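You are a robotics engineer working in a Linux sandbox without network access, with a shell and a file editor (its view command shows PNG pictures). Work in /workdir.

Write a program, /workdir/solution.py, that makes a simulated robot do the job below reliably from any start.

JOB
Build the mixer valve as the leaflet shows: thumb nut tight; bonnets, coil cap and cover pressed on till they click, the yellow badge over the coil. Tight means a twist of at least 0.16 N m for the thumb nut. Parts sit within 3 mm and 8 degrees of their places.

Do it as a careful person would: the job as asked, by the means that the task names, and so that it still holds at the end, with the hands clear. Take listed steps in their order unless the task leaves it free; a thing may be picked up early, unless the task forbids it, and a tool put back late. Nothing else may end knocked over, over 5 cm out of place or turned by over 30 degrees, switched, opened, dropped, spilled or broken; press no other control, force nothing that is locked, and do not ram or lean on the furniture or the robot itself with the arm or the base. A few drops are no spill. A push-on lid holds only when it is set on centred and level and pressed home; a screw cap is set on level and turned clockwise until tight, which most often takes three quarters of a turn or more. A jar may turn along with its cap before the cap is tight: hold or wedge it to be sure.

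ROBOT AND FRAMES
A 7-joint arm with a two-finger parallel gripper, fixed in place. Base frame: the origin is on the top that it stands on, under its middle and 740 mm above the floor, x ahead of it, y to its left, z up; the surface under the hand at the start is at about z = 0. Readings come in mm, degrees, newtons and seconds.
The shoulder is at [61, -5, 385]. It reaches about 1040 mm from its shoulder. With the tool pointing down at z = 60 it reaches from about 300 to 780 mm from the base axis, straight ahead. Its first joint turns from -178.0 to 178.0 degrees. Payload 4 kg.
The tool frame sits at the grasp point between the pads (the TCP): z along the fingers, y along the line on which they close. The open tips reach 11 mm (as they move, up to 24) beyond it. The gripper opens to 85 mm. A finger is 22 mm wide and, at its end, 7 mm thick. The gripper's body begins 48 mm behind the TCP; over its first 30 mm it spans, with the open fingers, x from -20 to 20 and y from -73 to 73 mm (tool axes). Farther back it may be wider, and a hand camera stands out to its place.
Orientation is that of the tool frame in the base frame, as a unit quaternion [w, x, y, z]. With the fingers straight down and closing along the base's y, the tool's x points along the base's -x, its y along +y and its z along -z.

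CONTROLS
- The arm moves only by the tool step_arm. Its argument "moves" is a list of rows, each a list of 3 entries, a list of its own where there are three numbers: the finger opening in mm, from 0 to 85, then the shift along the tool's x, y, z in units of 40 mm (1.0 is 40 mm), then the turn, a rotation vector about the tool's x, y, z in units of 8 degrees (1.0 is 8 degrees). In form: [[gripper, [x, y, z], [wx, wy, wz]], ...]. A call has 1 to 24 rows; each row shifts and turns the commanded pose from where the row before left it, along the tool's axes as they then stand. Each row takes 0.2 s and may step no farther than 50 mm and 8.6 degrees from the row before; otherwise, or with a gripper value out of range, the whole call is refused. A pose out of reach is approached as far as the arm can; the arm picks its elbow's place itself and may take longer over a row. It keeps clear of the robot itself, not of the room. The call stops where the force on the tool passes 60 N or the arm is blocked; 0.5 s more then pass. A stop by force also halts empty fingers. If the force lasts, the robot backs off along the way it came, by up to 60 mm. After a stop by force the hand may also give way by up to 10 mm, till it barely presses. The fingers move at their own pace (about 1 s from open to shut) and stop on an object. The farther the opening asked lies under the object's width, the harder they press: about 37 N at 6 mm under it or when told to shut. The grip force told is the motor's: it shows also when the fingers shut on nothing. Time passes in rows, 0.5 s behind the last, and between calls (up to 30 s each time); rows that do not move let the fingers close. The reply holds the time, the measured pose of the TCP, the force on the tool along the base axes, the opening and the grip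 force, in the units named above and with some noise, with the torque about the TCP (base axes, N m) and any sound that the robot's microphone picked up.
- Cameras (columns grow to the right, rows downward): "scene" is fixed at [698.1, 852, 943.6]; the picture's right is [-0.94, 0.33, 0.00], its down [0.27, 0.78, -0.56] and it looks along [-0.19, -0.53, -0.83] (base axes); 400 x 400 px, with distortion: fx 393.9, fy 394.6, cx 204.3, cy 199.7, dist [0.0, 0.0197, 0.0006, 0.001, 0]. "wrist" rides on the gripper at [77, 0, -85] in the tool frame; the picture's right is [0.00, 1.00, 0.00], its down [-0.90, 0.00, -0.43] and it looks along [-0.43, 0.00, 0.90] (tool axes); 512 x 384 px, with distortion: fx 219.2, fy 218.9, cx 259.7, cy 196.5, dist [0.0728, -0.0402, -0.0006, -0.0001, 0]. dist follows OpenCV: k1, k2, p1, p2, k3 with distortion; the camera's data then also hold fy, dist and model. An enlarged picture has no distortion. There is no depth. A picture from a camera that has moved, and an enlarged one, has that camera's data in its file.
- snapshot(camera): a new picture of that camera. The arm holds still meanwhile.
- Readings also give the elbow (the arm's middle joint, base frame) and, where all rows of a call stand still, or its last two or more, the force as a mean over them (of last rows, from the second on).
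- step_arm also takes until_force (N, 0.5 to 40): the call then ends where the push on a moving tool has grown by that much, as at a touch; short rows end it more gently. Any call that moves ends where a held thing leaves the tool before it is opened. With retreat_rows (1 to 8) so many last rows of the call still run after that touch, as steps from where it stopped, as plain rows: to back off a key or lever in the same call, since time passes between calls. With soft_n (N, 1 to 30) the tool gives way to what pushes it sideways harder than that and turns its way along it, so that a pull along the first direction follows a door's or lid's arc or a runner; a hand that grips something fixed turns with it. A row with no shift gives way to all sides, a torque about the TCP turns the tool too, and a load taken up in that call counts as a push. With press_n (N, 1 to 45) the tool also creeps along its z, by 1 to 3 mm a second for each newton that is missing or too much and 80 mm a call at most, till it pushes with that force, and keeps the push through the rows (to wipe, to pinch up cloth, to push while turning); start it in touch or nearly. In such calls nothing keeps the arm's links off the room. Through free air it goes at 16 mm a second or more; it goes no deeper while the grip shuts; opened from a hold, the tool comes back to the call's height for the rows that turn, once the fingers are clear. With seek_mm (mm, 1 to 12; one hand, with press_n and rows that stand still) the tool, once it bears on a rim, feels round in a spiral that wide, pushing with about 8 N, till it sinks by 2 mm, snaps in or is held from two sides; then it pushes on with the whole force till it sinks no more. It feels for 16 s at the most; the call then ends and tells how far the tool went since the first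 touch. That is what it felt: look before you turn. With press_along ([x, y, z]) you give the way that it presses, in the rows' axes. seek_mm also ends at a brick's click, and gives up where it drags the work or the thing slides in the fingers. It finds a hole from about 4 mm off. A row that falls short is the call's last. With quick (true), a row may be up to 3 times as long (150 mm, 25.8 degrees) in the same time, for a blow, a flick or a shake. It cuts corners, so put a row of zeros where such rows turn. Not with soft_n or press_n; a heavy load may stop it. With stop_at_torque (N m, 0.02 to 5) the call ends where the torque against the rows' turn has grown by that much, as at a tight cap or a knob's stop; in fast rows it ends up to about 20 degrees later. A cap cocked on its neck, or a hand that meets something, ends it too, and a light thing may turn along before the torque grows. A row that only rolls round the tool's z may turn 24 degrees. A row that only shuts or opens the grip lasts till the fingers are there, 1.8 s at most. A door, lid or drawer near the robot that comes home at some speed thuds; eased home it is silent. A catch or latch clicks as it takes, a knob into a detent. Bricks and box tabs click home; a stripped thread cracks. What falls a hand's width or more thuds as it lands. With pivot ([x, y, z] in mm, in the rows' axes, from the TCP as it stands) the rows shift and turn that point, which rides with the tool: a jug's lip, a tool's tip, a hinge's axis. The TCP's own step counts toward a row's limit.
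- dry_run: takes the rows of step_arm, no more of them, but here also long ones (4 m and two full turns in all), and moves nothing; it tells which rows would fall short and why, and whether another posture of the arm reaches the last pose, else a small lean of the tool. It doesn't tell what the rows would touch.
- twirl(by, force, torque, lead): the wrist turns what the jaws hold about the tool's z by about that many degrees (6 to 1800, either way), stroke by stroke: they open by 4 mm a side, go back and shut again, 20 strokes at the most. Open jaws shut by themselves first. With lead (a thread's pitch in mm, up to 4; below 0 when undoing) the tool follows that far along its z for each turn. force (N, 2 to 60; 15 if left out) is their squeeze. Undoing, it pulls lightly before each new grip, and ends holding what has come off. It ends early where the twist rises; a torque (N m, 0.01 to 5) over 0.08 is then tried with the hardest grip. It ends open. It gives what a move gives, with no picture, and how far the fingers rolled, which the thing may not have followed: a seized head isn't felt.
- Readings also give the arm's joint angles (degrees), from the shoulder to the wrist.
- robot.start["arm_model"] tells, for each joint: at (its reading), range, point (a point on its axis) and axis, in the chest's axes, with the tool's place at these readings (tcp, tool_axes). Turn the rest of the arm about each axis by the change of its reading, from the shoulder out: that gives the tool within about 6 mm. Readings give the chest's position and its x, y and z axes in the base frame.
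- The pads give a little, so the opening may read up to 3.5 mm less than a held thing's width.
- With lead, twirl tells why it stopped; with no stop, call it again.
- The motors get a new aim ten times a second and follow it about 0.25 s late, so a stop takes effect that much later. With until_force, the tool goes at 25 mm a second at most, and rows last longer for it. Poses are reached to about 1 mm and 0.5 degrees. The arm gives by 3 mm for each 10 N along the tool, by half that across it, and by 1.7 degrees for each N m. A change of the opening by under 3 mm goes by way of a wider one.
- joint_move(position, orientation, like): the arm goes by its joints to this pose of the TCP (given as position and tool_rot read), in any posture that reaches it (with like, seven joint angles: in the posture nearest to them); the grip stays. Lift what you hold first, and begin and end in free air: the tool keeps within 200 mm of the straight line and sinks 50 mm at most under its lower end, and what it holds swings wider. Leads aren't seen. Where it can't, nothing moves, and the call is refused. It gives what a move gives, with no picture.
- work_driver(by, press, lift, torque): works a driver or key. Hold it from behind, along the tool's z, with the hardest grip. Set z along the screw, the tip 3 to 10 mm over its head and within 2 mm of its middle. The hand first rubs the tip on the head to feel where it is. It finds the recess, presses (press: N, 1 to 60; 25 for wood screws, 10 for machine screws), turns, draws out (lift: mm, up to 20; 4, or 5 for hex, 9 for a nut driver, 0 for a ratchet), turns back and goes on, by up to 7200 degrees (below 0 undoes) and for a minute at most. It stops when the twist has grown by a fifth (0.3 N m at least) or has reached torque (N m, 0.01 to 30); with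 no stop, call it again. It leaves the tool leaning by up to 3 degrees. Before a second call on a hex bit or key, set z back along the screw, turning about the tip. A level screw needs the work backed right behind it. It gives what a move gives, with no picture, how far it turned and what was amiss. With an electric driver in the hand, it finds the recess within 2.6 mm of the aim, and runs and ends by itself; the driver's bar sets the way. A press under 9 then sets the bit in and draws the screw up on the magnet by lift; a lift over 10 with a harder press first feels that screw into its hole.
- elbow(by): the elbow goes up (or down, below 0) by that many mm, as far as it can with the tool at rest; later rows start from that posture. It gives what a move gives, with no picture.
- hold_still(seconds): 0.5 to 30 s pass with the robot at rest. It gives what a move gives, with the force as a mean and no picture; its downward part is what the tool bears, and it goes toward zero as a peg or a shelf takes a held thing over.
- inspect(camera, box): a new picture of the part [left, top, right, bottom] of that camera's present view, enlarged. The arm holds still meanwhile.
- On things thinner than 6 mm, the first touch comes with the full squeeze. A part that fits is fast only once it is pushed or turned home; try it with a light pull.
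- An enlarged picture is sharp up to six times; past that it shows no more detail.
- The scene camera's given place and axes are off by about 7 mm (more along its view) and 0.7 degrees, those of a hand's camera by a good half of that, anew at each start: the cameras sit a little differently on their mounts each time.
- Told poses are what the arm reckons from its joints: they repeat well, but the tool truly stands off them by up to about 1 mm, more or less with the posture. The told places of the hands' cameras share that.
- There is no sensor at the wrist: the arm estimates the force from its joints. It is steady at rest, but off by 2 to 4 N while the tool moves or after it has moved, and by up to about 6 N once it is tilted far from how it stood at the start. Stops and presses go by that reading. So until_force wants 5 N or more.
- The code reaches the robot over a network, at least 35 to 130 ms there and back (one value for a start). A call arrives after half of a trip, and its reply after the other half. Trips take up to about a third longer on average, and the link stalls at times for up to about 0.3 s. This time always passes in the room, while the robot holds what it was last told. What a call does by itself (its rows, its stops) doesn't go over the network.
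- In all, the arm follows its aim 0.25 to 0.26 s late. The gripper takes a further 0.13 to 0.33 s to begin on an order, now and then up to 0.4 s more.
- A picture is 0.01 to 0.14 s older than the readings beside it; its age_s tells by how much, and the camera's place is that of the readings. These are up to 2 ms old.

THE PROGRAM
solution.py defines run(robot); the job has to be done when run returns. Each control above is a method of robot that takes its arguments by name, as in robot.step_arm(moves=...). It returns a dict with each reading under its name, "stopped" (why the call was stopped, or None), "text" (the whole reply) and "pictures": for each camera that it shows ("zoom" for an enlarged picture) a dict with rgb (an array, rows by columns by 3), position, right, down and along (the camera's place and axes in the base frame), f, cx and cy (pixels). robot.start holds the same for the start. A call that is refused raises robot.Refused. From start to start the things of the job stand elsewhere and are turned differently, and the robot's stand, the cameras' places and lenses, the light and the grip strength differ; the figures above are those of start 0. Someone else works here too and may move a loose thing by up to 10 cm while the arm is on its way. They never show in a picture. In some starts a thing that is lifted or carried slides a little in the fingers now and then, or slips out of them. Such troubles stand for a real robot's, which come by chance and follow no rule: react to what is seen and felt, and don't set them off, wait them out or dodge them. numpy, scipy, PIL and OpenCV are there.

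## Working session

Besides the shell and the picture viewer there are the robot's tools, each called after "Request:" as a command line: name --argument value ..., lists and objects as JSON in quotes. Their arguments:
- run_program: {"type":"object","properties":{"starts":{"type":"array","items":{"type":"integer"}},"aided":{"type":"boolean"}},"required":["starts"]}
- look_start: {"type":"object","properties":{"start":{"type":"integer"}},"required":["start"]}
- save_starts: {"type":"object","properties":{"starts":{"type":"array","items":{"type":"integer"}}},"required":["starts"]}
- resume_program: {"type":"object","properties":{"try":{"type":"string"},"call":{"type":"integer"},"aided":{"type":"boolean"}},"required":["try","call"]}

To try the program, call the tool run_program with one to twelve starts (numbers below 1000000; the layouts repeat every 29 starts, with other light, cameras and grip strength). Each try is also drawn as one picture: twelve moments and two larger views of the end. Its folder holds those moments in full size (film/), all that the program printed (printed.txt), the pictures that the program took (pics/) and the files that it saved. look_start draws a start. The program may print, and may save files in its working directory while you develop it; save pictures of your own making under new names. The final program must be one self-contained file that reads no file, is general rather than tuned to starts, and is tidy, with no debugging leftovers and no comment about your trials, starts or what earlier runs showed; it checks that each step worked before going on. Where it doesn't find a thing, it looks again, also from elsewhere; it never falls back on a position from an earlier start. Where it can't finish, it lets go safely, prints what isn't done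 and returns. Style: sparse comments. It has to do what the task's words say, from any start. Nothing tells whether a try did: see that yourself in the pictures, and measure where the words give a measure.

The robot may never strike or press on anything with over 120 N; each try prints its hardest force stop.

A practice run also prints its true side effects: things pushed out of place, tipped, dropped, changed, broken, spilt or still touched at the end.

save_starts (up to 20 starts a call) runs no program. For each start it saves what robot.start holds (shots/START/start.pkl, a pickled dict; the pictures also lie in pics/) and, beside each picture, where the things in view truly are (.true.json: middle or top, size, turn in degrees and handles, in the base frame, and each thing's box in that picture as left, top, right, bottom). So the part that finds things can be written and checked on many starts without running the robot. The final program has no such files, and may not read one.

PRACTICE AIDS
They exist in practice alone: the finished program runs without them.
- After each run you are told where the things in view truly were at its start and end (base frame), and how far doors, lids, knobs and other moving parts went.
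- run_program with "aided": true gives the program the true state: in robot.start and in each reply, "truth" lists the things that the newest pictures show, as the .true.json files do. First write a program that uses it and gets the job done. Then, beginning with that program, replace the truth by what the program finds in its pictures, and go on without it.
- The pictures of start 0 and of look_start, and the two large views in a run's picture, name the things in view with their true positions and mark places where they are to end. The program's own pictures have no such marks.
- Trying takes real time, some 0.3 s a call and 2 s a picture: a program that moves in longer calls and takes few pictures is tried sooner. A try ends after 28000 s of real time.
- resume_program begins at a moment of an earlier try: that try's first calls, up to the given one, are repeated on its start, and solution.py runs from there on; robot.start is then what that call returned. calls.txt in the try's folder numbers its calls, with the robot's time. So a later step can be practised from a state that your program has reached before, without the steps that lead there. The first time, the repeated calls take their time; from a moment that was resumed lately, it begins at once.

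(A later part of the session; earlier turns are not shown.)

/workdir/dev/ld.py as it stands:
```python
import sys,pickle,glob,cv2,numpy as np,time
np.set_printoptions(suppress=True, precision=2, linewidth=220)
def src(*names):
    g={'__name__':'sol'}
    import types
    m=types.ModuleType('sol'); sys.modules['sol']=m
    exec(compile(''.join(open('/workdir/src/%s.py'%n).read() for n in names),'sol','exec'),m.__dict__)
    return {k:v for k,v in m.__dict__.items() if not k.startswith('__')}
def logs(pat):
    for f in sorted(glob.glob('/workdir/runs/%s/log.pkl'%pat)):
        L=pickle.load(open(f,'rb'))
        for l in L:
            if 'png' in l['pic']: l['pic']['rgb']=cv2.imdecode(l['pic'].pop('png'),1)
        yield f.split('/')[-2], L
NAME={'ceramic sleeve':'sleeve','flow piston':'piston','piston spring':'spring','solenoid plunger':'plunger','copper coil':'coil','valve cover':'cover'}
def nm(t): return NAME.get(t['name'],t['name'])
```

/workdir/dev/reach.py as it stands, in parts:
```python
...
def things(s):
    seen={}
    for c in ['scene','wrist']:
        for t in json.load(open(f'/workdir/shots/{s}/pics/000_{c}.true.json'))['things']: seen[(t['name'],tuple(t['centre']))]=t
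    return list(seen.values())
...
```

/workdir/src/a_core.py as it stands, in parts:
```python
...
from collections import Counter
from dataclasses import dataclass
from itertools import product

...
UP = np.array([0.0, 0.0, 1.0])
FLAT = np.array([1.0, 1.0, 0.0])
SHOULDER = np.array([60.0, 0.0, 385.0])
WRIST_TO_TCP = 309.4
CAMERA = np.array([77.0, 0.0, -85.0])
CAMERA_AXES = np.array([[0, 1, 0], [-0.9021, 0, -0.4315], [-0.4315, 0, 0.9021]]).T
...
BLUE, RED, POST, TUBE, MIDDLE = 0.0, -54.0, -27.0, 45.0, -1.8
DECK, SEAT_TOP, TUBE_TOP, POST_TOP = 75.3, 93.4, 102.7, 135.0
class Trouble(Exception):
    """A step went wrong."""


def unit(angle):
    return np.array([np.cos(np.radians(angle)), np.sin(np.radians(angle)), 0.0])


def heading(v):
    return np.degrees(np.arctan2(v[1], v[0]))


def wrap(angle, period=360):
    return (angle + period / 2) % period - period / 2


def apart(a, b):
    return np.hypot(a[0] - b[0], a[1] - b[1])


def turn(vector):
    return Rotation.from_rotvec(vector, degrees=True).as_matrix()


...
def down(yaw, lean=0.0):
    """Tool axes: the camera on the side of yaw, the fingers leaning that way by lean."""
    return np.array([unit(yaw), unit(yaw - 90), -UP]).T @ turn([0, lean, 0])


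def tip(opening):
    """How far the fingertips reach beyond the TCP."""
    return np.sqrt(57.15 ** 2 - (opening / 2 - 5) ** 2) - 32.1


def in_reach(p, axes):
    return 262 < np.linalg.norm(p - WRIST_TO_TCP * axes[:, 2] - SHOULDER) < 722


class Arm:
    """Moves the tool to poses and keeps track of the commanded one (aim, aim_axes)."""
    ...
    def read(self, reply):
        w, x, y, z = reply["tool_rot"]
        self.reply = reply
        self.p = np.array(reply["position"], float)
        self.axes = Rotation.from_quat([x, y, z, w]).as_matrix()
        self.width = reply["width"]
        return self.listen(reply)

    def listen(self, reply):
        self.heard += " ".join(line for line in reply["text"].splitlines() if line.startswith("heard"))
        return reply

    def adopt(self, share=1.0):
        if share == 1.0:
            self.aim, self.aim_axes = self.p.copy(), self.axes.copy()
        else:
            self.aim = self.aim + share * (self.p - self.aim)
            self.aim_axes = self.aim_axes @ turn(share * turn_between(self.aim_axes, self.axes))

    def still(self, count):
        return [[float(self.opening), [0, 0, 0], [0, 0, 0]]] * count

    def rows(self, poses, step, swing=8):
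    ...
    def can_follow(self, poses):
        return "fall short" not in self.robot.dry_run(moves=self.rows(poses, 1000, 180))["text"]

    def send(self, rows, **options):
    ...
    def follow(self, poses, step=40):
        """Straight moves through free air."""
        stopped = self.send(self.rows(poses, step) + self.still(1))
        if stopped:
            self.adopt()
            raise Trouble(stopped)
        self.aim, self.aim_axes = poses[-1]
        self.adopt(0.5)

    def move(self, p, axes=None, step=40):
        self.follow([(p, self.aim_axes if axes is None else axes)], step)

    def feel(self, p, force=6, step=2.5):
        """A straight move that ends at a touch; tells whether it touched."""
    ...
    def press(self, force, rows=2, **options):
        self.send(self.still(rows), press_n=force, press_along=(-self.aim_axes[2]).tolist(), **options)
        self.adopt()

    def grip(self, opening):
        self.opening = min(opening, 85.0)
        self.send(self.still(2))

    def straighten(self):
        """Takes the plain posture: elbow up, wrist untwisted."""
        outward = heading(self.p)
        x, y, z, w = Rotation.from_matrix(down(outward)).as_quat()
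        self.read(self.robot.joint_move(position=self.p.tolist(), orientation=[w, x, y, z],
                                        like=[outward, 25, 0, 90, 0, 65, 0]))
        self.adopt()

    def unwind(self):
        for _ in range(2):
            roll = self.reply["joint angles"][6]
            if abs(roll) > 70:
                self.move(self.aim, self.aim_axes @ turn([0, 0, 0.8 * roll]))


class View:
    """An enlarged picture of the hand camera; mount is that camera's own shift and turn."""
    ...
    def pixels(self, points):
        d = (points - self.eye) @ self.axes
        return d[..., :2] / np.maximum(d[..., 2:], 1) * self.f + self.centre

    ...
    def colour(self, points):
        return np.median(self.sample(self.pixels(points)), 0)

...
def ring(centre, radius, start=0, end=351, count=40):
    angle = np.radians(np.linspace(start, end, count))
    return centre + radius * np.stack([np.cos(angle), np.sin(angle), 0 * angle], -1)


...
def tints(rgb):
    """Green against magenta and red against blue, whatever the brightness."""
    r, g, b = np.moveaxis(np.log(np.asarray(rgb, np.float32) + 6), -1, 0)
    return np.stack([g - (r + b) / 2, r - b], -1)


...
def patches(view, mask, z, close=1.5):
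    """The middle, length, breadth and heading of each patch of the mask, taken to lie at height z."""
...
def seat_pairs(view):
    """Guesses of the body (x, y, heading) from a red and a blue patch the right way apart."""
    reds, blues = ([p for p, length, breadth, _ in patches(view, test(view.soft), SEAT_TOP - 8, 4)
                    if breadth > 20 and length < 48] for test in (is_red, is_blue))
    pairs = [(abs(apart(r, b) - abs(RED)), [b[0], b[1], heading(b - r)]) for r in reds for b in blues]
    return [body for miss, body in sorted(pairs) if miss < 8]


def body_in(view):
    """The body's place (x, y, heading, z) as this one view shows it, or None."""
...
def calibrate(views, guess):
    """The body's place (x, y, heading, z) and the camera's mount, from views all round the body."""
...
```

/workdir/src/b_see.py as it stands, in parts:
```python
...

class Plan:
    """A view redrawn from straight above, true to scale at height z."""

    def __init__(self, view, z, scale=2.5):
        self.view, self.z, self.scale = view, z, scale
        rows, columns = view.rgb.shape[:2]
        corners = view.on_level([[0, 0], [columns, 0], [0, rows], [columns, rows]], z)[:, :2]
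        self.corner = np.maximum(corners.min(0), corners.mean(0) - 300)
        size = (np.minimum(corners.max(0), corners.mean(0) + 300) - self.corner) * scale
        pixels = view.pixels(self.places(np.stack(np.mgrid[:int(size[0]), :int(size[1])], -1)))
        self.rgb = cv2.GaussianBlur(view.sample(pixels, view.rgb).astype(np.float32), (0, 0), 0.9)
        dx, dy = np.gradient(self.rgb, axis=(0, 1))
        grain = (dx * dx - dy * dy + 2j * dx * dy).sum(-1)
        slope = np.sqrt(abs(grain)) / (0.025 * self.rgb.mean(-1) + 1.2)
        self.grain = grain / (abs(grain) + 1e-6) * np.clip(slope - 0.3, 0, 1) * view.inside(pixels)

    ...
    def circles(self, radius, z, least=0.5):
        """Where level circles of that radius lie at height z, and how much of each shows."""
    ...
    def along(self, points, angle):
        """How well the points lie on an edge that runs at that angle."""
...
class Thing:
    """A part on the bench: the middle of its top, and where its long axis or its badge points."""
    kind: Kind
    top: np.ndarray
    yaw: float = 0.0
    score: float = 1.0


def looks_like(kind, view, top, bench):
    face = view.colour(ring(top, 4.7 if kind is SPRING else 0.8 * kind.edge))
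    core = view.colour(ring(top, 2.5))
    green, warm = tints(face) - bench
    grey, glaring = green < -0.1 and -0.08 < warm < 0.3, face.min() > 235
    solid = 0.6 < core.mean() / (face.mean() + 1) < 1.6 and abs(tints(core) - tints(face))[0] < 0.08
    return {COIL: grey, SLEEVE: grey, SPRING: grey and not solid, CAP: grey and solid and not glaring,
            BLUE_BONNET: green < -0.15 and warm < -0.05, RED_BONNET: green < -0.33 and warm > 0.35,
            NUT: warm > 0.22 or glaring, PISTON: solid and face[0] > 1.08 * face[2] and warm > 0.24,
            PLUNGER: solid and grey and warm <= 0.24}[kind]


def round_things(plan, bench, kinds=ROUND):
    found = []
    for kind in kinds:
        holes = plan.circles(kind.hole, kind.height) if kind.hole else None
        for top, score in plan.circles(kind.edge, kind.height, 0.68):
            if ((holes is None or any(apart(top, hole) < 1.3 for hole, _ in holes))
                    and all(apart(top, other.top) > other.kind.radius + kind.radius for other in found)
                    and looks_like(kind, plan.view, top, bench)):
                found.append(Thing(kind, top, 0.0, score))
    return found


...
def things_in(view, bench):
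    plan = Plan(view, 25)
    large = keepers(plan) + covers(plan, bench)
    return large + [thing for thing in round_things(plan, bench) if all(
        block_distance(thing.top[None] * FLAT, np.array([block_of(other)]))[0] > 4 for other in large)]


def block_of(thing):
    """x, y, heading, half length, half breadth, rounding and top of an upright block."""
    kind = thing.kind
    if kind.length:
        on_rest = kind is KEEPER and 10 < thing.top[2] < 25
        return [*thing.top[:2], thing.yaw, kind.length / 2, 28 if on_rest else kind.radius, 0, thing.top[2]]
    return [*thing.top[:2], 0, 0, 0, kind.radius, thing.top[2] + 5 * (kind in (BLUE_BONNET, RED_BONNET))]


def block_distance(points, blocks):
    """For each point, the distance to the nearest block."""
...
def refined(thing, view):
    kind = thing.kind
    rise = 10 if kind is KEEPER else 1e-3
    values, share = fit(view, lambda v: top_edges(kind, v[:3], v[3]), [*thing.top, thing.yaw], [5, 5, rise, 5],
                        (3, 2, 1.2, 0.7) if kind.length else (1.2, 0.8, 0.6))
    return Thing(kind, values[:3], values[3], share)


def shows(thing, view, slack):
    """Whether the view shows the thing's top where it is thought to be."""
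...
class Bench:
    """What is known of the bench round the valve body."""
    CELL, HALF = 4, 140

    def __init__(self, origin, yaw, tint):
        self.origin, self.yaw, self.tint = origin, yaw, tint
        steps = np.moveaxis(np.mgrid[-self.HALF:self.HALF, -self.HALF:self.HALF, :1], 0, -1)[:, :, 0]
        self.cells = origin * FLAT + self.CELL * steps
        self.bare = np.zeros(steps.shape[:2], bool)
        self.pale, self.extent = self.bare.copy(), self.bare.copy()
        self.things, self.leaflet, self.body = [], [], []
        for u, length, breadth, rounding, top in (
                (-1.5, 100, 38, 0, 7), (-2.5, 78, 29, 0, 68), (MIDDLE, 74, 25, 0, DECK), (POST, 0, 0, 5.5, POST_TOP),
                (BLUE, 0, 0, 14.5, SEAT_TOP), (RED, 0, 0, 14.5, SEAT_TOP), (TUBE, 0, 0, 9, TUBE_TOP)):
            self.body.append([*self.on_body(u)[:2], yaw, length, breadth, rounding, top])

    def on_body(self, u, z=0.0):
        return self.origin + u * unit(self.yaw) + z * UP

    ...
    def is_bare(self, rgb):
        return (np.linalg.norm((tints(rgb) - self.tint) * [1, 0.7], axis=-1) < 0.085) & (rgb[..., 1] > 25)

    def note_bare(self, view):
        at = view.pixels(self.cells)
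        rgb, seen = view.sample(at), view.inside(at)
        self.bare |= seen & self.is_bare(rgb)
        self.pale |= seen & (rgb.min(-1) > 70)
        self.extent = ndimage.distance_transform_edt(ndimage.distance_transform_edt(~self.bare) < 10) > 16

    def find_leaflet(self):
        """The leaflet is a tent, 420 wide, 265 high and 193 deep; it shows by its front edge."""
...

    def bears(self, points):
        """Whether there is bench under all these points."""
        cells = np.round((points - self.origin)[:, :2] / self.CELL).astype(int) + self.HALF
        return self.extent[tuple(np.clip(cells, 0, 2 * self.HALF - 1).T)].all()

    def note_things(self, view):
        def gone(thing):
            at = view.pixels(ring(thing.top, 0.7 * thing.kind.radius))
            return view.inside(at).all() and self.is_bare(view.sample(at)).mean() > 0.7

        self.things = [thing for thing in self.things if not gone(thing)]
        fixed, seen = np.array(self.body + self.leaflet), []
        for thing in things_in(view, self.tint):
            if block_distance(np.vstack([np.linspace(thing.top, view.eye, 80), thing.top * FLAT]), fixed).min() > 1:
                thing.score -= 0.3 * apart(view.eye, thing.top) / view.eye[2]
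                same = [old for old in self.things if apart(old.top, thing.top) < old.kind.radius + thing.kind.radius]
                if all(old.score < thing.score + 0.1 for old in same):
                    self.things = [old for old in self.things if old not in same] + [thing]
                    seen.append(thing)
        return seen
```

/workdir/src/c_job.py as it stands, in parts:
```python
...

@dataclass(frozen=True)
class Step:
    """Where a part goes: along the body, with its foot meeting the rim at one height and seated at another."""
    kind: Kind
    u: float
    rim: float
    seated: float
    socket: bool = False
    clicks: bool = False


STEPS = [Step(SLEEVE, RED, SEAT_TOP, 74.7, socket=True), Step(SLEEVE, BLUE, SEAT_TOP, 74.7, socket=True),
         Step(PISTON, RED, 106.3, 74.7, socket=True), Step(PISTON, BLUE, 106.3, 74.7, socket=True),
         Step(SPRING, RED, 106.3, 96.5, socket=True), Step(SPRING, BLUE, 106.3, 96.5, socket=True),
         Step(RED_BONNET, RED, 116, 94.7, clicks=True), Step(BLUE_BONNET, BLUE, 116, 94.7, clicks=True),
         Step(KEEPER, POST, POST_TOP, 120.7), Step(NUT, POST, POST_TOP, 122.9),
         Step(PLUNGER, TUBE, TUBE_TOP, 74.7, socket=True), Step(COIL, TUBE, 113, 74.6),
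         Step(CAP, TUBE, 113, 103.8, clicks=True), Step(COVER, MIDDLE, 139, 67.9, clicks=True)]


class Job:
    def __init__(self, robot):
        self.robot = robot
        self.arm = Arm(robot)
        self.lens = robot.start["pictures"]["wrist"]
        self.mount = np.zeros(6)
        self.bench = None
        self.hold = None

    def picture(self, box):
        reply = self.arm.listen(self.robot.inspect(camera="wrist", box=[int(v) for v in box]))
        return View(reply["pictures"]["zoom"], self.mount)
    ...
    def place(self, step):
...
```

View /workdir/pics/m.png

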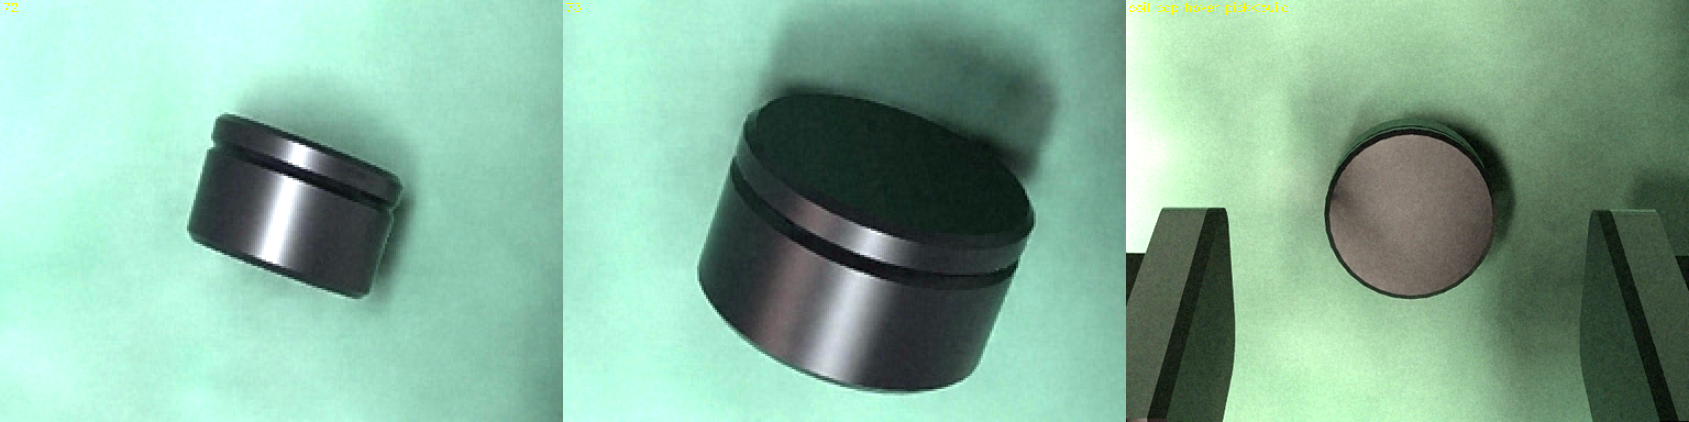

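```bash
cd /workdir; python - <<'E'
p='src/a_core.py'; s=open(p).read()
s=s.replace('''    """A step went wrong."""
''','''    """Something went wrong that another try may mend."""


class Stuck(Exception):
    """The job cannot be finished."""
''')
s=s.replace('''def tip(opening):''','''def stance(yaw, tilt):
    """A part's axes: upright at tilt 0, its top pointing to yaw at 90, upside down at 180."""
    return turn([0, 0, yaw]) @ turn([0, tilt, 0])


def tip(opening):''')
s=s.replace('''def in_reach(p, axes):
    return 262 < np.linalg.norm(p - WRIST_TO_TCP * axes[:, 2] - SHOULDER) < 722
''','''def stretch(p, axes):
    """From the shoulder to the wrist."""
    return p - WRIST_TO_TCP * axes[:, 2] - SHOULDER
''')
s=s.replace('''        """Straight moves through free air."""
        stopped = self.send(self.rows(poses, step) + self.still(1))
        if stopped:
            self.adopt()
            raise Trouble(stopped)
        self.aim, self.aim_axes = poses[-1]
        self.adopt(0.5)
''','''        """Straight moves through free air."""
        stopped = self.send(self.rows(poses, step) + self.still(1))
        if stopped:
            self.adopt()
            raise Trouble(stopped)
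        self.aim, self.aim_axes = poses[-1]
        self.adopt(0.5)
        if abs((self.reply["elbow"] - SHOULDER) @ unit(heading(stretch(self.p, self.axes)) + 90)) > 170:
            self.read(self.robot.elbow(by=200))
''')
a=s.index('    def straighten(self)'); b=s.index('    def unwind')
s=s[:a]+'''    def twirl(self, by):
        reply = self.read(self.robot.twirl(by=by, force=15, torque=0.24, lead=np.sign(by).item()))
        self.opening = float(max(self.width, 38))
        self.adopt()
        return reply["stopped"] or ""

    def straighten(self):
        """Takes the plain posture: elbow up, wrist untwisted."""
        outward = float(heading(self.p))
        x, y, z, w = Rotation.from_matrix(down(outward)).as_quat().tolist()
        with suppress(self.robot.Refused):
            self.read(self.robot.joint_move(position=self.p.tolist(), orientation=[w, x, y, z],
                                            like=[outward, 25, 0, 90, 0, 65, 0]))
        self.adopt()

'''+s[b:]
s=s.replace("from dataclasses import dataclass\n","from contextlib import suppress\nfrom dataclasses import dataclass\n")
open(p,'w').write(s)

p='src/b_see.py'; s=open(p).read()
a=s.index('@dataclass(frozen=True)'); b=s.index('class Plan')
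s=s[:a]+'''@dataclass(frozen=True)
class Kind:
    """Depth is how far down to grip; edge and hole are rings on the top, under is a ring on the underside."""
    name: str
    radius: float
    height: float
    depth: float
    edge: float = 0.0
    hole: float = 0.0
    under: float = 0.0
    warmth: tuple = (-0.08, 0.3)
    length: float = 0.0


SLEEVE = Kind("sleeve", 9.5, 31, 14, 9.4, 6.6)
PISTON = Kind("piston", 6, 22, 11, 5.25, warmth=(0.24, 9))
SPRING = Kind("spring", 6, 19, 11, 5.3)
BLUE_BONNET = Kind("blue bonnet", 14.5, 26, 19, 14.1, under=10, warmth=(-9, -0.05))
RED_BONNET = Kind("red bonnet", 14.5, 26, 19, 14.1, under=10, warmth=(0.35, 9))
KEEPER = Kind("keeper strip", 13, 3, 11, length=84)
NUT = Kind("thumb nut", 13, 15, 11.5, 12.1, 3.3, under=6.5, warmth=(0.22, 9))
PLUNGER = Kind("plunger", 6, 38, 16, 5.25, warmth=(-0.08, 0.24))
COIL = Kind("coil", 18, 27, 18, 17.3, 9.7)
CAP = Kind("coil cap", 12.5, 15, 11.5, 12.1, under=7)
COVER = Kind("cover", 29, 81, 32, length=156)
BADGE, KEEPER_TOP = 47.3, 17.0
BONNETS = BLUE_BONNET, RED_BONNET
ROUND = COIL, BLUE_BONNET, RED_BONNET, NUT, CAP, SLEEVE, PISTON, SPRING, PLUNGER


'''+s[b:]
s=s.replace('''        pixels = view.pixels(self.places(np.stack(np.mgrid[:int(size[0]), :int(size[1])], -1)))
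''','''        pixels = view.pixels(self.places(np.stack(np.mgrid[:int(size[0]), :int(size[1])], -1)))
        self.seen = view.inside(pixels)
''').replace("np.clip(slope - 0.3, 0, 1) * view.inside(pixels)","np.clip(slope - 0.3, 0, 1) * self.seen")
s=s.replace('''    """A part on the bench: the middle of its top, and where its long axis or its badge points."""
    kind: Kind
    top: np.ndarray
    yaw: float = 0.0
    score: float = 1.0
''','''    """A part: the middle of its top, and where its long axis, its badge or its fallen top points."""
    kind: Kind
    top: np.ndarray
    yaw: float = 0.0
    score: float = 1.0
    tilt: float = 0.0

    @classmethod
    def about(cls, kind, middle, yaw, score, tilt):
        return cls(kind, middle + kind.height / 2 * stance(yaw, tilt)[:, 2], yaw, score, tilt)

    @property
    def middle(self):
        return self.top - self.kind.height / 2 * stance(self.yaw, self.tilt)[:, 2]
''')
s=s.replace('''    return [*thing.top[:2], 0, 0, 0, kind.radius, thing.top[2] + 5 * (kind in (BLUE_BONNET, RED_BONNET))]
''','''    if thing.tilt:
        return [*thing.middle[:2], thing.yaw, kind.height / 2 + 3, kind.radius, 0, 2 * thing.middle[2]]
    return [*thing.top[:2], 0, 0, 0, kind.radius, thing.top[2] + 5 * (kind in BONNETS)]
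''')
s=s.replace('''def block_of(thing):''','''def silhouette(kind, tilt, scale):
    """The part from above, its top toward the first axis of the picture."""
    pieces = [(kind.radius, 0, kind.height)]
    if kind is NUT:
        pieces = [(12.8, 6, 15), (6.5, 0, 6)]
    elif kind in BONNETS:
        pieces.append((3, 26, 31))
    size = int(30 * scale)
    x, y = np.mgrid[-size:size + 1, -size:size + 1] / scale
    sin, cos = np.sin(np.radians(tilt)), np.cos(np.radians(tilt))
    inside = np.zeros(x.shape, bool)
    for radius, low, high in pieces:
        beyond = x - np.clip(x, (low - kind.height / 2) * sin, (high - kind.height / 2) * sin)
        inside |= (abs(y) < radius) & (beyond ** 2 <= cos ** 2 * (radius ** 2 - y ** 2))
    return inside


def fallen(kind, view, near, bench):
    """The part lying on its side or upside down near the spot, in a view from straight above."""
    plan = Plan(view, kind.radius)
    foreign = ndimage.binary_closing(unlike(plan.rgb, bench) > 0.11, iterations=4 if kind is SPRING else 1)
    evidence = (np.where(ndimage.binary_fill_holes(foreign), 1, -1) * plan.seen).astype(np.float32)
    places = plan.places(np.stack(np.indices(evidence.shape), -1))
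    warm = cv2.GaussianBlur(tints(plan.rgb)[..., 1] - bench[1], (0, 0), 6)
    low, high = (0.24, 9) if kind is COIL else kind.warmth
    allowed = (np.linalg.norm((places - near) * FLAT, axis=-1) < 25) & (low < warm) & (warm < high)
    best = None
    for tilt in (90, 157 if kind in BONNETS else 180)[:1 + bool(kind.under)]:
        inside = silhouette(kind, tilt, plan.scale)
        rim = inside & ~ndimage.binary_erosion(inside, iterations=7)
        border = ndimage.binary_dilation(inside, iterations=7) & ~inside
        kernel = rim * 0.5 / rim.sum() - border * 0.5 / border.sum()
        for yaw in range(0, 1 if tilt == 180 else 360 if kind.under else 180, 4):
            score = cv2.filter2D(evidence, -1, ndimage.rotate(kernel, yaw, reshape=False, order=1)) * allowed
            if score.max() > (best[0] if best else 0.55):
                best = score.max(), places[np.unravel_index(score.argmax(), score.shape)], yaw, tilt
    if best is None:
        return None
    score, middle, yaw, tilt = best
    if tilt > 90:
        return Thing.about(kind, middle * FLAT + (kind.height / 2 + 4.5 * (kind in BONNETS)) * UP, yaw, score, 180)
    if kind is CAP:
        groove = np.mgrid[2:5.5:8j, -7:7:8j, 12:13].reshape(3, -1).T
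        yaw = max(yaw, yaw + 180, key=lambda a: plan.along(middle + groove @ stance(a, 0).T, a + 90))
    return Thing.about(kind, middle, yaw, score, 90)


def block_of(thing):''')
s=s.replace('''        return (np.linalg.norm((tints(rgb) - self.tint) * [1, 0.7], axis=-1) < 0.085) & (rgb[..., 1] > 25)''','''        return (unlike(rgb, self.tint) < 0.085) & (rgb[..., 1] > 25)''')
s=s.replace('''def looks_like(kind''','''def unlike(rgb, tint):
    return np.linalg.norm((tints(rgb) - tint) * [1, 0.7], axis=-1)


def looks_like(kind''')
s=s.replace('''            if ((holes is None or any(apart(top, hole) < 1.3 for hole, _ in holes))
''','''            if ((holes is None or any(apart(top, hole) < 1.3 for hole, _ in holes))
                    and all(apart(top, at) > 2.5 for at, _ in unders)
''').replace('''        holes = plan.circles(kind.hole, kind.height) if kind.hole else None
''','''        holes = plan.circles(kind.hole, kind.height) if kind.hole else None
        unders = plan.circles(kind.under, kind.height, 0.65) if kind.under else []
''')
s=s.replace('''    def note_things(self, view):''','''    def strays(self, view):
        """Where the view shows something small on the bench that is not accounted for."""
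        mask = (unlike(view.soft, self.tint) > 0.11).astype(np.uint8)
        for x, y, yaw, length, breadth, rounding, top in self.blocks():
            corners = np.array(list(product((-1, 1), (-1, 1), (0, 1)))) * [length + rounding + 3, breadth + rounding + 3, top]
            at = view.pixels([x, y, 0] + corners @ stance(yaw, 0).T).clip(-2000, 2000)
            cv2.fillConvexPoly(mask, cv2.convexHull(at.astype(np.int32)), 0)
        return [p for p, length, breadth, _ in patches(view, mask, 8)
                if 5 < breadth < 55 and 10 < length < 100 and self.bears(p[None], 8)]

    def note_things(self, view):''')
s=s.replace('''        self.pale, self.extent = self.bare.copy(), self.bare.copy()
''','''        self.pale, self.inland = self.bare.copy(), np.zeros(self.bare.shape)
''').replace('''        self.extent = ndimage.distance_transform_edt(ndimage.distance_transform_edt(~self.bare) < 10) > 16
''','''        self.inland = self.CELL * (ndimage.distance_transform_edt(ndimage.distance_transform_edt(~self.bare) < 10) - 10)
''').replace('''    def bears(self, points):
        """Whether there is bench under all these points."""''','''    def bears(self, points, margin):
        """Whether there is bench under all these points, that far from its edge."""''').replace(
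"return self.extent[tuple(np.clip(cells, 0, 2 * self.HALF - 1).T)].all()","return self.inland[tuple(np.clip(cells, 0, 2 * self.HALF - 1).T)].min() > margin").replace("CELL, HALF = 4, 140","CELL, HALF = 4, 160")
open(p,'w').write(s)
E
cat > src/c_hand.py <<'E'


def box(x, y, z, gap=7):
    """Points all over the faces of a box, given by its three spans."""
    grid = np.stack(np.meshgrid(*(np.linspace(a, b, int(np.ceil(abs(b - a) / gap)) + 1) for a, b in (x, y, z))), -1)
    points = grid.reshape(-1, 3)
    return points[np.any((points == points.min(0)) | (points == points.max(0)), 1)]


PALM = np.vstack([box((-20, 20), (-73, 73), (-48, -78), 10), box((45, 115), (-25, 25), (-72, -150), 13)]
                 + [ring(z * UP, radius, 0, 345, 24) for z, radius in (
                     (-78, 30), (-78, 40), (-100, 42), (-130, 45), (-170, 50), (-220, 55), (-280, 60), (-340, 60))])


def hand(opening):
    """Points on the hand, in tool axes."""
    finger = np.vstack([box((-11 - 0.05 * s, 11 + 0.05 * s), (opening / 2, opening / 2 + 7 + 0.45 * s),
                            (tip(opening) - s,) * 2) for s in (0, 6, 12, 20, 28, 38, 48, 58)])
    return np.vstack([finger, finger * [1, -1, 1], PALM])


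def room(points, p, axes, blocks):
    near = np.hypot(*(blocks[:, :2] - p[:2]).T) < blocks[:, 3] + 200 + 300 * np.hypot(*axes[:2, 2])
    return block_distance(p + points @ axes.T, blocks[near]).min() if near.any() else 100.0


def attitude(p, axes):
    """The tool's yaw, counted from straight outward, and its lean."""
    yaw = heading(axes[:, 1]) + 90
    return wrap(yaw - heading(p - SHOULDER)), np.degrees(np.arctan2(axes[:, 2] @ unit(yaw), -axes[2, 2]))


def workable(p, axes):
    return (262 < np.linalg.norm(stretch(p, axes)) < 722 and abs(attitude(p, axes)[0]) < 130
            and p[2] + (PALM @ axes[2]).min() > 4)


def strain(p, axes):
    """How awkward the pose is for the arm."""
    return abs(attitude(p, axes)[0]) / 60 + max(380 - np.linalg.norm(stretch(p, axes)), 0) / 30


@dataclass
class Hold:
    """A part's middle and axes in the tool frame, and the tilt at which it is to be put down."""
    kind: Kind
    middle: np.ndarray
    axes: np.ndarray
    tilt: float = 0.0
    offset: float = 0.0
    skew: float = 0.0

    def tool_for(self, middle, yaw, tilt=0.0):
        axes = stance(yaw, tilt) @ self.axes.T
        return middle - axes @ self.middle, axes

    def tool_at(self, thing, yaw):
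        """The pose for taking the part, which swings round by skew as the fingers shut."""
        swing = self.offset * (unit(yaw) - unit(yaw + self.skew))
        return self.tool_for(thing.middle + swing, yaw + self.skew, thing.tilt)

    def points(self):
        kind, ends = self.kind, (-self.kind.height / 2, self.kind.height / 2)
        if kind.length:
            shape = box((-kind.length / 2, kind.length / 2), (-kind.radius, kind.radius), ends, 12)
        else:
            shape = np.vstack([ring(z * UP, kind.radius, 0, 330, 12) for z in ends])
        return self.middle + shape @ self.axes.T


def plain_holds(thing):
    """Holds of an upright part, each with its cost."""
    kind = thing.kind
    shifts = product((0, -20, 20, -40, 40, -55, 55), (0, 12, -12, 22, -22)) if kind is COVER else [(0, 0)]
    for flip, (offset, skew), lean in product((0, 180)[:1 + bool(kind.length)], shifts,
                                              (0, 10, -10, 20, -20, 30, -30, 40, 50)):
        axes = down(flip, lean)
        depth = min(kind.depth, thing.top[2] - 1 - 11 * abs(axes[2, 0]))
        if depth >= min(0.5 * kind.depth, kind.height - 2):
            middle = np.array([-offset, 0, depth - kind.height / 2]) @ axes + tip(2 * kind.radius) * UP
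            yield abs(lean) / 10 + abs(offset) / 15 + abs(skew) / 6, Hold(kind, middle, axes.T, 0, offset, skew)


def turning_holds(thing):
    """Holds of a fallen part from which a swing of the hand turns it up by a quarter, or that only move it."""
    kind, reach = thing.kind, tip(2 * thing.kind.radius)
    middles = np.mgrid[-24:24:0.5, :1, reach - 24:reach + 12:0.5].reshape(3, -1).T
    corners = np.array([[-11, 0, reach], [11, 0, reach]])
    gripped = np.arange(7 if kind is NUT else 1, kind.height) - kind.height / 2
    for flip, lean, swing in [(0, -37, 90), (0, -28, 90), (180, 53, 90), (180, 62, 90),
                              *product((0, 180), (0, -25, 25, 45), (0,))]:
        axes, tilt = down(flip, lean).T @ stance(0, thing.tilt), thing.tilt - swing
        line = middles[:, None] + gripped[:, None] * axes[:, 2]
        overlap = np.clip(np.minimum(11 - abs(line[..., 0]), reach - line[..., 2]), 0, 6).sum(1)
        for angle, height in (thing.tilt, thing.middle[2]), (tilt, resting(kind, tilt)):
            overlap *= ((corners - middles[:, None]) @ axes @ stance(0, angle)[2]).min(1) + height > 1.2
        if overlap.max() > 12:
            middle = middles[np.argmax(overlap - 0.05 * np.linalg.norm(middles - (reach - 8) * UP, axis=1))]
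            yield 60 / overlap.max() + 14 * (swing == 0), Hold(kind, middle, axes, tilt)


def resting(kind, tilt):
    """The height of a part's middle on the bench."""
    return kind.radius if tilt == 90 else kind.height / 2
E
cat > src/d_job.py <<'E'


@dataclass(frozen=True)
class Step:
    """Where a part goes: along the body, with its foot meeting the rim at one height and seated at another."""
    kind: Kind
    u: float
    rim: float
    seated: float
    socket: bool = False
    clicks: bool = False


STEPS = [Step(SLEEVE, RED, SEAT_TOP, 74.7, socket=True), Step(SLEEVE, BLUE, SEAT_TOP, 74.7, socket=True),
         Step(PISTON, RED, 106.3, 74.7, socket=True), Step(PISTON, BLUE, 106.3, 74.7, socket=True),
         Step(SPRING, RED, 106.3, 96.5, socket=True), Step(SPRING, BLUE, 106.3, 96.5, socket=True),
         Step(RED_BONNET, RED, 116, 94.7, clicks=True), Step(BLUE_BONNET, BLUE, 116, 94.7, clicks=True),
         Step(KEEPER, POST, POST_TOP, 120.7), Step(NUT, POST, POST_TOP, 123.5),
         Step(PLUNGER, TUBE, TUBE_TOP, 74.7, socket=True), Step(COIL, TUBE, 113, 74.6),
         Step(CAP, TUBE, 113, 103.8, clicks=True), Step(COVER, MIDDLE, 139, 67.9, clicks=True)]
CARRY_HEIGHT = 44
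NUT_STARTED = 128.5


class Job:
    def __init__(self, robot):
        self.robot = robot
        self.arm = Arm(robot)
        self.lens = robot.start["pictures"]["wrist"]
        self.mount = np.zeros(6)
        self.todo = list(STEPS)
        self.bench = self.hold = self.last_seen = None

    # Looking

    def picture(self, box):
        reply = self.arm.listen(self.robot.inspect(camera="wrist", box=[int(v) for v in box]))
        return View(reply["pictures"]["zoom"], self.mount)

    def look(self, point, span):
        """An enlarged picture that shows span mm to each side of the point."""
        arm, lens = self.arm, self.lens
        d = (point - arm.p - arm.axes @ CAMERA) @ arm.axes @ CAMERA_AXES - self.mount[:3]
        d[2] = max(d[2], 20)
        half = np.clip(span / d[2] * lens["f"], 32, 191) * np.array([4 / 3, 1])
        middle = np.clip(d[:2] / d[2] * lens["f"] + [lens["cx"], lens["cy"]], half, np.array([512, 384]) - half)
        return self.picture([*(middle - half), *(middle + half)])

    def camera_to(self, eye, yaw, lean):
        axes = down(yaw, lean)
        self.arm.move(eye - axes @ CAMERA, axes)

    def find_body(self):
        arm = self.arm
        arm.move(arm.aim * FLAT + 380 * UP)
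        arm.straighten()
        scene = self.robot.start["pictures"]["scene"]
        ahead = heading(scene["position"] - scene["along"] * scene["position"][2] / scene["along"][2] - SHOULDER)
        for radius, side in (520, 0), (420, 20), (420, -20), (380, 45), (380, -45):
            spot = SHOULDER * FLAT + radius * unit(ahead + side)
            self.camera_to(spot + 450 * UP, ahead + side, 20)
            for span in 170, 300:
                for x, y, _ in seat_pairs(self.look(spot + DECK * UP, span)):
                    body = body_in(self.look(np.array([x, y, SEAT_TOP]), 75))
                    if body is not None:
                        return body
        raise Stuck("the valve body is not to be seen")

    def measure_body(self, rough):
        middle, yaw = np.array([*rough[:2], 0]) - 5 * unit(rough[2]), rough[2]
        views = []
        for ahead, left, z, spin, lean in (
                (0, 0, 440, 0, 0), (30, 0, 300, 80, 0), (30, 0, 300, 0, 30), (10, -60, 300, 0, 0), (10, 100, 300, 0, 0),
                (30, 0, 290, -80, 0), (90, 0, 270, 0, 0), (0, 0, 290, 0, 0)):
            self.camera_to(middle + ahead * unit(yaw) + left * unit(yaw + 90) + z * UP, yaw + spin, lean)
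            views.append(self.look(middle + 88 * UP, 72))
        values = calibrate(views, rough)
        self.mount = values[4:]
        tint = tints(views[0].colour(np.vstack([ring(middle + k * 75 * unit(yaw + 90), 25) for k in (-1, 1)])))
        self.bench = Bench(np.array([values[0], values[1], values[3]]), values[2], tint)

    def overlook(self, spot):
        """Brings the camera high over the spot, as nearly as the arm reaches."""
        yaw, far = heading(spot - SHOULDER), np.clip(apart(spot, SHOULDER), 290, 860)
        axes = down(yaw, np.interp(far, [260, 400, 720, 860], [0, 20, 20, 40]))
        self.arm.opening = 85
        self.travel(SHOULDER * FLAT + far * unit(yaw) + 440 * UP - axes @ CAMERA, axes)

    def look_down(self, point, yaw, lean, span):
        """A picture from straight above the point."""
        points, blocks = hand(self.arm.opening), self.bench.blocks()
        for height, slant in product((190, 230, 280), (min(lean, 25), min(lean, 25) - 15, 30, 45)):
            axes = down(yaw, slant)
            p = point + (height + (span > 80) * 50) * UP - axes @ CAMERA
            if slant > -12 and workable(p, axes) and room(points, p, axes, blocks) > 15 and self.try_travel(p, axes):
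                return self.look(point, span)
        self.overlook(point)
        return self.look(point, span)

    def survey(self, aside):
        bench, views = self.bench, []
        for u in -245, -50, 145, 335:
            row = bench.on_body(u) + aside * unit(bench.yaw + 90)
            self.overlook(row - 50 * unit(bench.yaw))
            views += [self.look(row + side * unit(bench.yaw + 90), 130) for side in (-120, 120)]
        for view in views:
            bench.note_bare(view)
        if not bench.leaflet:
            bench.find_leaflet()
        for view in views:
            bench.note_things(view)
        return views

    def missing(self):
        return Counter(step.kind for step in self.todo) - Counter(thing.kind for thing in self.bench.things)

    def identify(self, kind, near, view):
        """The part as the view from above shows it near the spot, or None."""
        for thing in self.bench.note_things(view):
            if thing.kind is kind and apart(thing.top, near) < 10:
                exact = refined(thing, view)
                thing.top, thing.yaw = exact.top, exact.yaw
                return thing
        thing = fallen(kind, view, near, self.bench.tint) if kind in ROUND else None
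        if thing:
            self.bench.things.append(thing)
        return thing

    def search(self, kind):
        """Looks for a part that is not accounted for, first where it was last seen, then ever wider."""
        bench, tried = self.bench, []
        near = bench.origin if self.last_seen is None else self.last_seen * FLAT
        for aside in None, 0, 110, -110, 260:
            if kind not in self.missing():
                return
            if aside is None:
                self.overlook(near - 50 * unit(heading(near - SHOULDER)))
                views = [self.look(near, 135)]
                bench.note_bare(views[0])
                bench.note_things(views[0])
            else:
                views = self.survey(aside * (-1 if aside > 200 and bench.leaflet_side() > 0 else 1))
            spots = sorted((spot for view in views for spot in bench.strays(view)), key=lambda spot: apart(spot, near))
            for spot in spots:
                if kind in self.missing() and len(tried) < 14 and all(apart(spot, other) > 15 for other in tried):
                    tried.append(spot)
                    self.identify(kind, spot, self.look_down(spot, heading(spot - SHOULDER), 0, 50 + kind.length / 3))
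        if kind in self.missing():
            raise Stuck(f"no {kind.name} is to be seen")

    def sits(self, step):
        """Whether the part shows in its place."""
        bench, kind = self.bench, step.kind
        thing = Thing(kind, bench.on_body(step.u, step.seated + kind.height), bench.yaw)
        return any(shows(thing, self.look_down(thing.top, bench.yaw + spin, lean, 30 + kind.length / 2.4), 2.5)
                   for spin, lean in ((0, 0), (50, 20)))

    # Moving

    def route(self, p, axes):
        """A way to the pose, clear of everything; a held part stays low over the bench for as long as it can."""
        arm, blocks = self.arm, self.bench.blocks()
        if self.hold:
            points = np.vstack([hand(arm.width), self.hold.points()])
        else:
            points = hand(max(arm.opening, arm.width))
        start, end = np.array(attitude(arm.aim, arm.aim_axes)), np.array(attitude(p, axes))
        count = int(np.clip(np.ceil(max(apart(arm.aim, p) / 25, abs(end - start).max() / 12)), 2, 18))
        line = []
        for share in np.linspace(0, 1, count + 1):
            at, (yaw, lean) = (arm.aim + share * (p - arm.aim)) * FLAT, start + share * (end - start)
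            line.append((at, down(yaw + heading(at - SHOULDER), lean)))

        def lowest(at, turned, margin):
            z = max(CARRY_HEIGHT - (points @ turned[2]).min(), 0 if self.hold else max(arm.aim[2], p[2]))
            while room(points, at + z * UP, turned, blocks) < margin:
                z += 10
            return z

        for margin, rise in (16, 0), (16, 60), (6, 0):
            z = np.array([lowest(*pose, margin) + rise for pose in line])
            z = ndimage.maximum_filter1d(np.minimum(np.maximum.accumulate(z), np.maximum.accumulate(z[::-1])[::-1]), 3)
            poses = [(at + height * UP, turned) for (at, turned), height in zip(line, z)]
            poses = [poses[0], *poses, poses[-1], (p, axes)]
            if arm.can_follow(poses):
                return poses
        return None

    def try_travel(self, p, axes):
        poses = self.route(p, axes)
        if poses:
            self.arm.follow(poses, 25 if self.hold else 40)
        return bool(poses)

    def regroup(self):
        """Goes up high and takes the plain posture."""
        arm = self.arm
        outward = heading(arm.aim - SHOULDER)
        if not self.try_travel(SHOULDER * FLAT + 420 * unit(outward) + 370 * UP, down(outward)):
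            arm.move(arm.aim * FLAT + 370 * UP)
        arm.straighten()

    def travel(self, p, axes):
        if not self.try_travel(p, axes):
            self.regroup()
            if not self.try_travel(p, axes):
                raise Trouble("there is no free way for the hand")

    # Taking parts

    def placing(self, hold, step):
        """The tool's pose with the part's foot at height 0 over its place, if it can be put on from this hold."""
        bench, kind = self.bench, hold.kind
        steepness = -hold.axes[2, 2]
        if hold.tilt or abs(hold.offset) > 25 or hold.skew or steepness < (0.999 if kind is NUT else 0.62):
            return None
        for spin in (0, 180) if kind is KEEPER else (0,):
            p, axes = hold.tool_for(bench.on_body(step.u, kind.height / 2), bench.yaw + spin)
            if workable(p + step.seated * UP, axes) and workable(p + (step.rim + 20) * UP, axes):
                return p, axes
        return None

    def grasps(self, thing, step):
        """The ways to take the thing, the best first: cost, hold, the thing's heading in it, and the opening."""
        kind = thing.kind
        blocks, own = self.bench.blocks(thing), np.array([block_of(thing)])
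        if kind.length or thing.tilt == 90:
            yaws = [thing.yaw] if kind.length or kind.under else [thing.yaw, thing.yaw + 180]
        else:
            yaws = heading(thing.top - SHOULDER) + np.arange(-180, 180, 15)
        wide = 85 if kind is COVER else 2 * kind.radius + 16
        hands, ways = {opening: hand(opening) for opening in (wide, wide - 7)}, []
        for cost, hold in (turning_holds if thing.tilt else plain_holds)(thing):
            cost += 14 * (not thing.tilt and self.placing(hold, step) is None)
            for yaw in yaws:
                p, axes = hold.tool_at(thing, yaw)
                for opening, points in hands.items() if workable(p, axes) else ():
                    margin = min(room(points, p, axes, blocks), room(PALM, p, axes, own) + 6)
                    crowding = max(14 - margin, 0) ** 2 / 15 + 30 * (margin < 1.5)
                    narrowness = (wide - opening) / 7 * (1 + abs(hold.skew))
                    ways.append((cost + strain(p, axes) + crowding + narrowness, hold, yaw, opening))
        return sorted(ways, key=lambda way: way[0])

    def locate(self, step):
        """Finds a part for the step and measures it from straight above."""
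        kind, bench = step.kind, self.bench
        self.search(kind)
        thing = max((thing for thing in bench.things if thing.kind is kind), key=lambda t: (t.tilt, t.score))
        self.last_seen, yaw, lean = thing.middle, heading(thing.top - SHOULDER), 0
        if thing.tilt:
            view = self.look_down(thing.middle, yaw, lean, 45)
        else:
            for _, hold, turned, self.arm.opening in self.grasps(thing, step)[:1]:
                p, axes = hold.tool_at(thing, turned)
                yaw, lean = heading(axes[:, 1]) + 90, attitude(p, axes)[1]
            view = self.look_down(thing.top, yaw, lean, 18 + max(kind.radius, kind.length / 2))
        bench.things.remove(thing)
        thing = self.identify(kind, thing.middle, view)
        if thing is None:
            raise Trouble("it is not where it was")
        return thing

    def pick(self, thing, step):
        kind, arm, bench = step.kind, self.arm, self.bench
        for _, hold, yaw, arm.opening in self.grasps(thing, step)[:30]:
            p, axes = hold.tool_at(thing, yaw)
            poses = self.route(p + (kind.depth + 30) * UP, axes)
            if poses and arm.can_follow(poses + [(p, axes)]):
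                break
        else:
            self.regroup()
            raise Trouble("it is out of reach")
        arm.follow(poses)
        bench.things.remove(thing)
        if not (thing.tilt or shows(thing, self.look(thing.top, 18 + max(kind.radius, kind.length / 2)), 2.5)):
            raise Trouble("it has moved")
        arm.move(p + (kind.depth + 6) * UP, step=20)
        flat_on_bench = kind is KEEPER and thing.top[2] < 6
        if arm.feel(p - 5 * flat_on_bench * UP, 8, 5):
            arm.move(arm.aim + (tip(2 * kind.radius) - tip(arm.opening) + 0.3) * UP)
        arm.grip(0)
        if not -4 < arm.width - 2 * kind.radius < (8 if hold.skew else 2):
            raise Trouble("the grip missed it")
        if kind is KEEPER and thing.top[2] > 10:
            bench.body.append(block_of(thing))
        if not hold.skew:
            hold.middle = (thing.middle - arm.p) @ arm.axes * [1, 0, 1]
        self.hold = hold
        arm.move(arm.aim + 30 * UP, step=15)
        self.check_grip()

    def holding(self):
        return self.hold is not None and self.arm.width > 2 * self.hold.kind.radius - 5

    def check_grip(self):
        if not self.holding():
            raise Trouble("it slipped out of the fingers")

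    def foot(self):
        arm, hold = self.arm, self.hold
        return (arm.p + arm.axes @ hold.middle)[2] - hold.kind.height / 2 - self.bench.origin[2]

    def let_go(self):
        arm, kind = self.arm, self.hold.kind
        arm.grip(2 * kind.radius + (26 if kind is COVER else 14))
        self.hold = None
        arm.move(arm.aim + (kind.depth + 30) * UP, step=20)

    def set_down(self, step):
        """Puts the held part on a free spot from which it can be taken well."""
        arm, bench, hold = self.arm, self.bench, self.hold
        kind, blocks = hold.kind, bench.blocks()
        points = np.vstack([hand(min(2 * kind.radius + 20, 85)), hold.points()])
        here, ways = arm.p + arm.axes @ hold.middle, []
        spots = bench.cells[::7, ::7][bench.inland[::7, ::7] > 50] + resting(kind, hold.tilt) * UP
        for yaw in range(0, 360, 30):
            shift, axes = hold.tool_for(np.zeros(3), yaw, hold.tilt)
            ways += [(apart(spot, here) / 60 + strain(spot + shift, axes), spot, yaw, spot + shift, axes) for spot in spots
                     if 360 < apart(spot, SHOULDER) < (760 if kind is COVER else 660) and workable(spot + shift, axes)]
        for _, spot, yaw, p, axes in sorted(ways, key=lambda way: way[0]):
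            thing = Thing.about(kind, spot, yaw, 1.5, hold.tilt)
            if (bench.bears(p + hold.points() @ axes.T, 25) and room(points, p, axes, blocks) > 22
                    and any(way[0] < 9 for way in self.grasps(thing, step)) and self.try_travel(p + 22 * UP, axes)):
                self.check_grip()
                arm.feel(p - 6 * UP)
                self.check_grip()
                self.let_go()
                bench.things.append(thing)
                return
        raise Stuck(f"there is no room to put the {kind.name} down")

    # Fitting parts

    def sink(self, base, end):
        """Lowers the part's foot to that height, past light touches; tells whether it got there."""
        for _ in range(4):
            before = self.foot()
            touched = self.arm.feel(base + end * UP)
            self.check_grip()
            if not touched or self.foot() < end + 2.5:
                return True
            if self.foot() > before - 1:
                break
        return False

    def put_on(self, step):
        kind, arm, hold = step.kind, self.arm, self.hold
        base, axes = self.placing(hold, step)
        self.travel(base + (step.rim + 18) * UP, axes)
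        self.check_grip()
        arm.move(base + (step.rim + 8) * UP, step=20)
        end = NUT_STARTED if kind is NUT else step.seated + 0.5 if step.clicks else step.seated - 1
        if step.socket:
            end = max(end, step.rim + 1.5 + tip(2 * kind.radius) * -axes[2, 2] + 11 * abs(axes[2, 0]) - base[2])
        arm.heard = ""
        if kind is COVER:
            arm.feel(base + 85 * UP, 6, 5)
        if not self.sink(base, end):
            arm.press(8, seek_mm=4)
            base = arm.aim * FLAT + base[2] * UP
            if "snap" not in arm.heard and self.foot() > end + 2.5 and not self.sink(base, end):
                raise Trouble("it does not go on")
        for force in 17, 24:
            if step.clicks and "snap" not in arm.heard:
                arm.press(force, 8)
        if kind is NUT:
            arm.twirl(360)
        self.let_go()
        arm.unwind()

    def push_top(self, step, force):
        """Pushes on the part with shut fingers; tells how far it stands proud of its place."""
        arm, bench, kind = self.arm, self.bench, step.kind
        arm.grip(0)
        seated = bench.on_body(step.u, step.seated + kind.height + 5 * (kind in BONNETS) + tip(0))
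        self.travel(seated + 20 * UP, down(bench.yaw))
        arm.feel(seated - 5 * UP)
        if force:
            arm.press(force, 8)
        proud = arm.p[2] - seated[2]
        arm.move(seated + 40 * UP, step=20)
        return proud

    def tighten(self, step):
        arm, bench = self.arm, self.bench
        on_knurl, axes = bench.on_body(step.u, 131 + tip(2 * NUT.radius)), down(bench.yaw)
        for _ in range(9):
            if apart(arm.p, on_knurl) > 4 or arm.p[2] > on_knurl[2] + 10:
                arm.opening = 40
                self.travel(on_knurl + 30 * UP, axes)
            arm.unwind()
            arm.move(on_knurl, down(heading(arm.aim_axes[:, 0])), step=10)
            if "torque asked for" in arm.twirl(720):
                arm.move(arm.aim + 30 * UP, step=20)
                arm.unwind()
                if self.push_top(step, 0) < 2.5:
                    return
                arm.opening = 40
                arm.move(on_knurl + 30 * UP, axes)
                arm.move(on_knurl, step=10)
                arm.twirl(-270)
        raise Stuck("the thumb nut does not come tight")

    def free_hand(self, step):
        """After a mishap: a part that is still held goes back on the bench, and the hand comes up empty."""
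        arm = self.arm
        if self.holding():
            arm.move(arm.aim + max(step.rim + 15 - self.foot(), 0) * (self.foot() > 60) * UP, step=10)
            self.set_down(step)
        else:
            if self.hold:
                self.last_seen, self.hold = arm.p, None
            arm.grip(max(arm.width, 2 * step.kind.radius) + 12)
            arm.move(arm.aim + max(90 - arm.aim[2], 30) * UP, step=20)

    def fit(self, step):
        bench, mishap = self.bench, False
        for _ in range(14):
            try:
                if mishap:
                    lost_on_body = self.hold and not self.holding() and apart(self.arm.p, bench.on_body(step.u)) < 60
                    self.free_hand(step)
                    mishap = False
                    if not lost_on_body:
                        continue
                else:
                    thing = self.locate(step)
                    self.pick(thing, step)
                    if thing.tilt or not self.placing(self.hold, step):
                        self.set_down(step)
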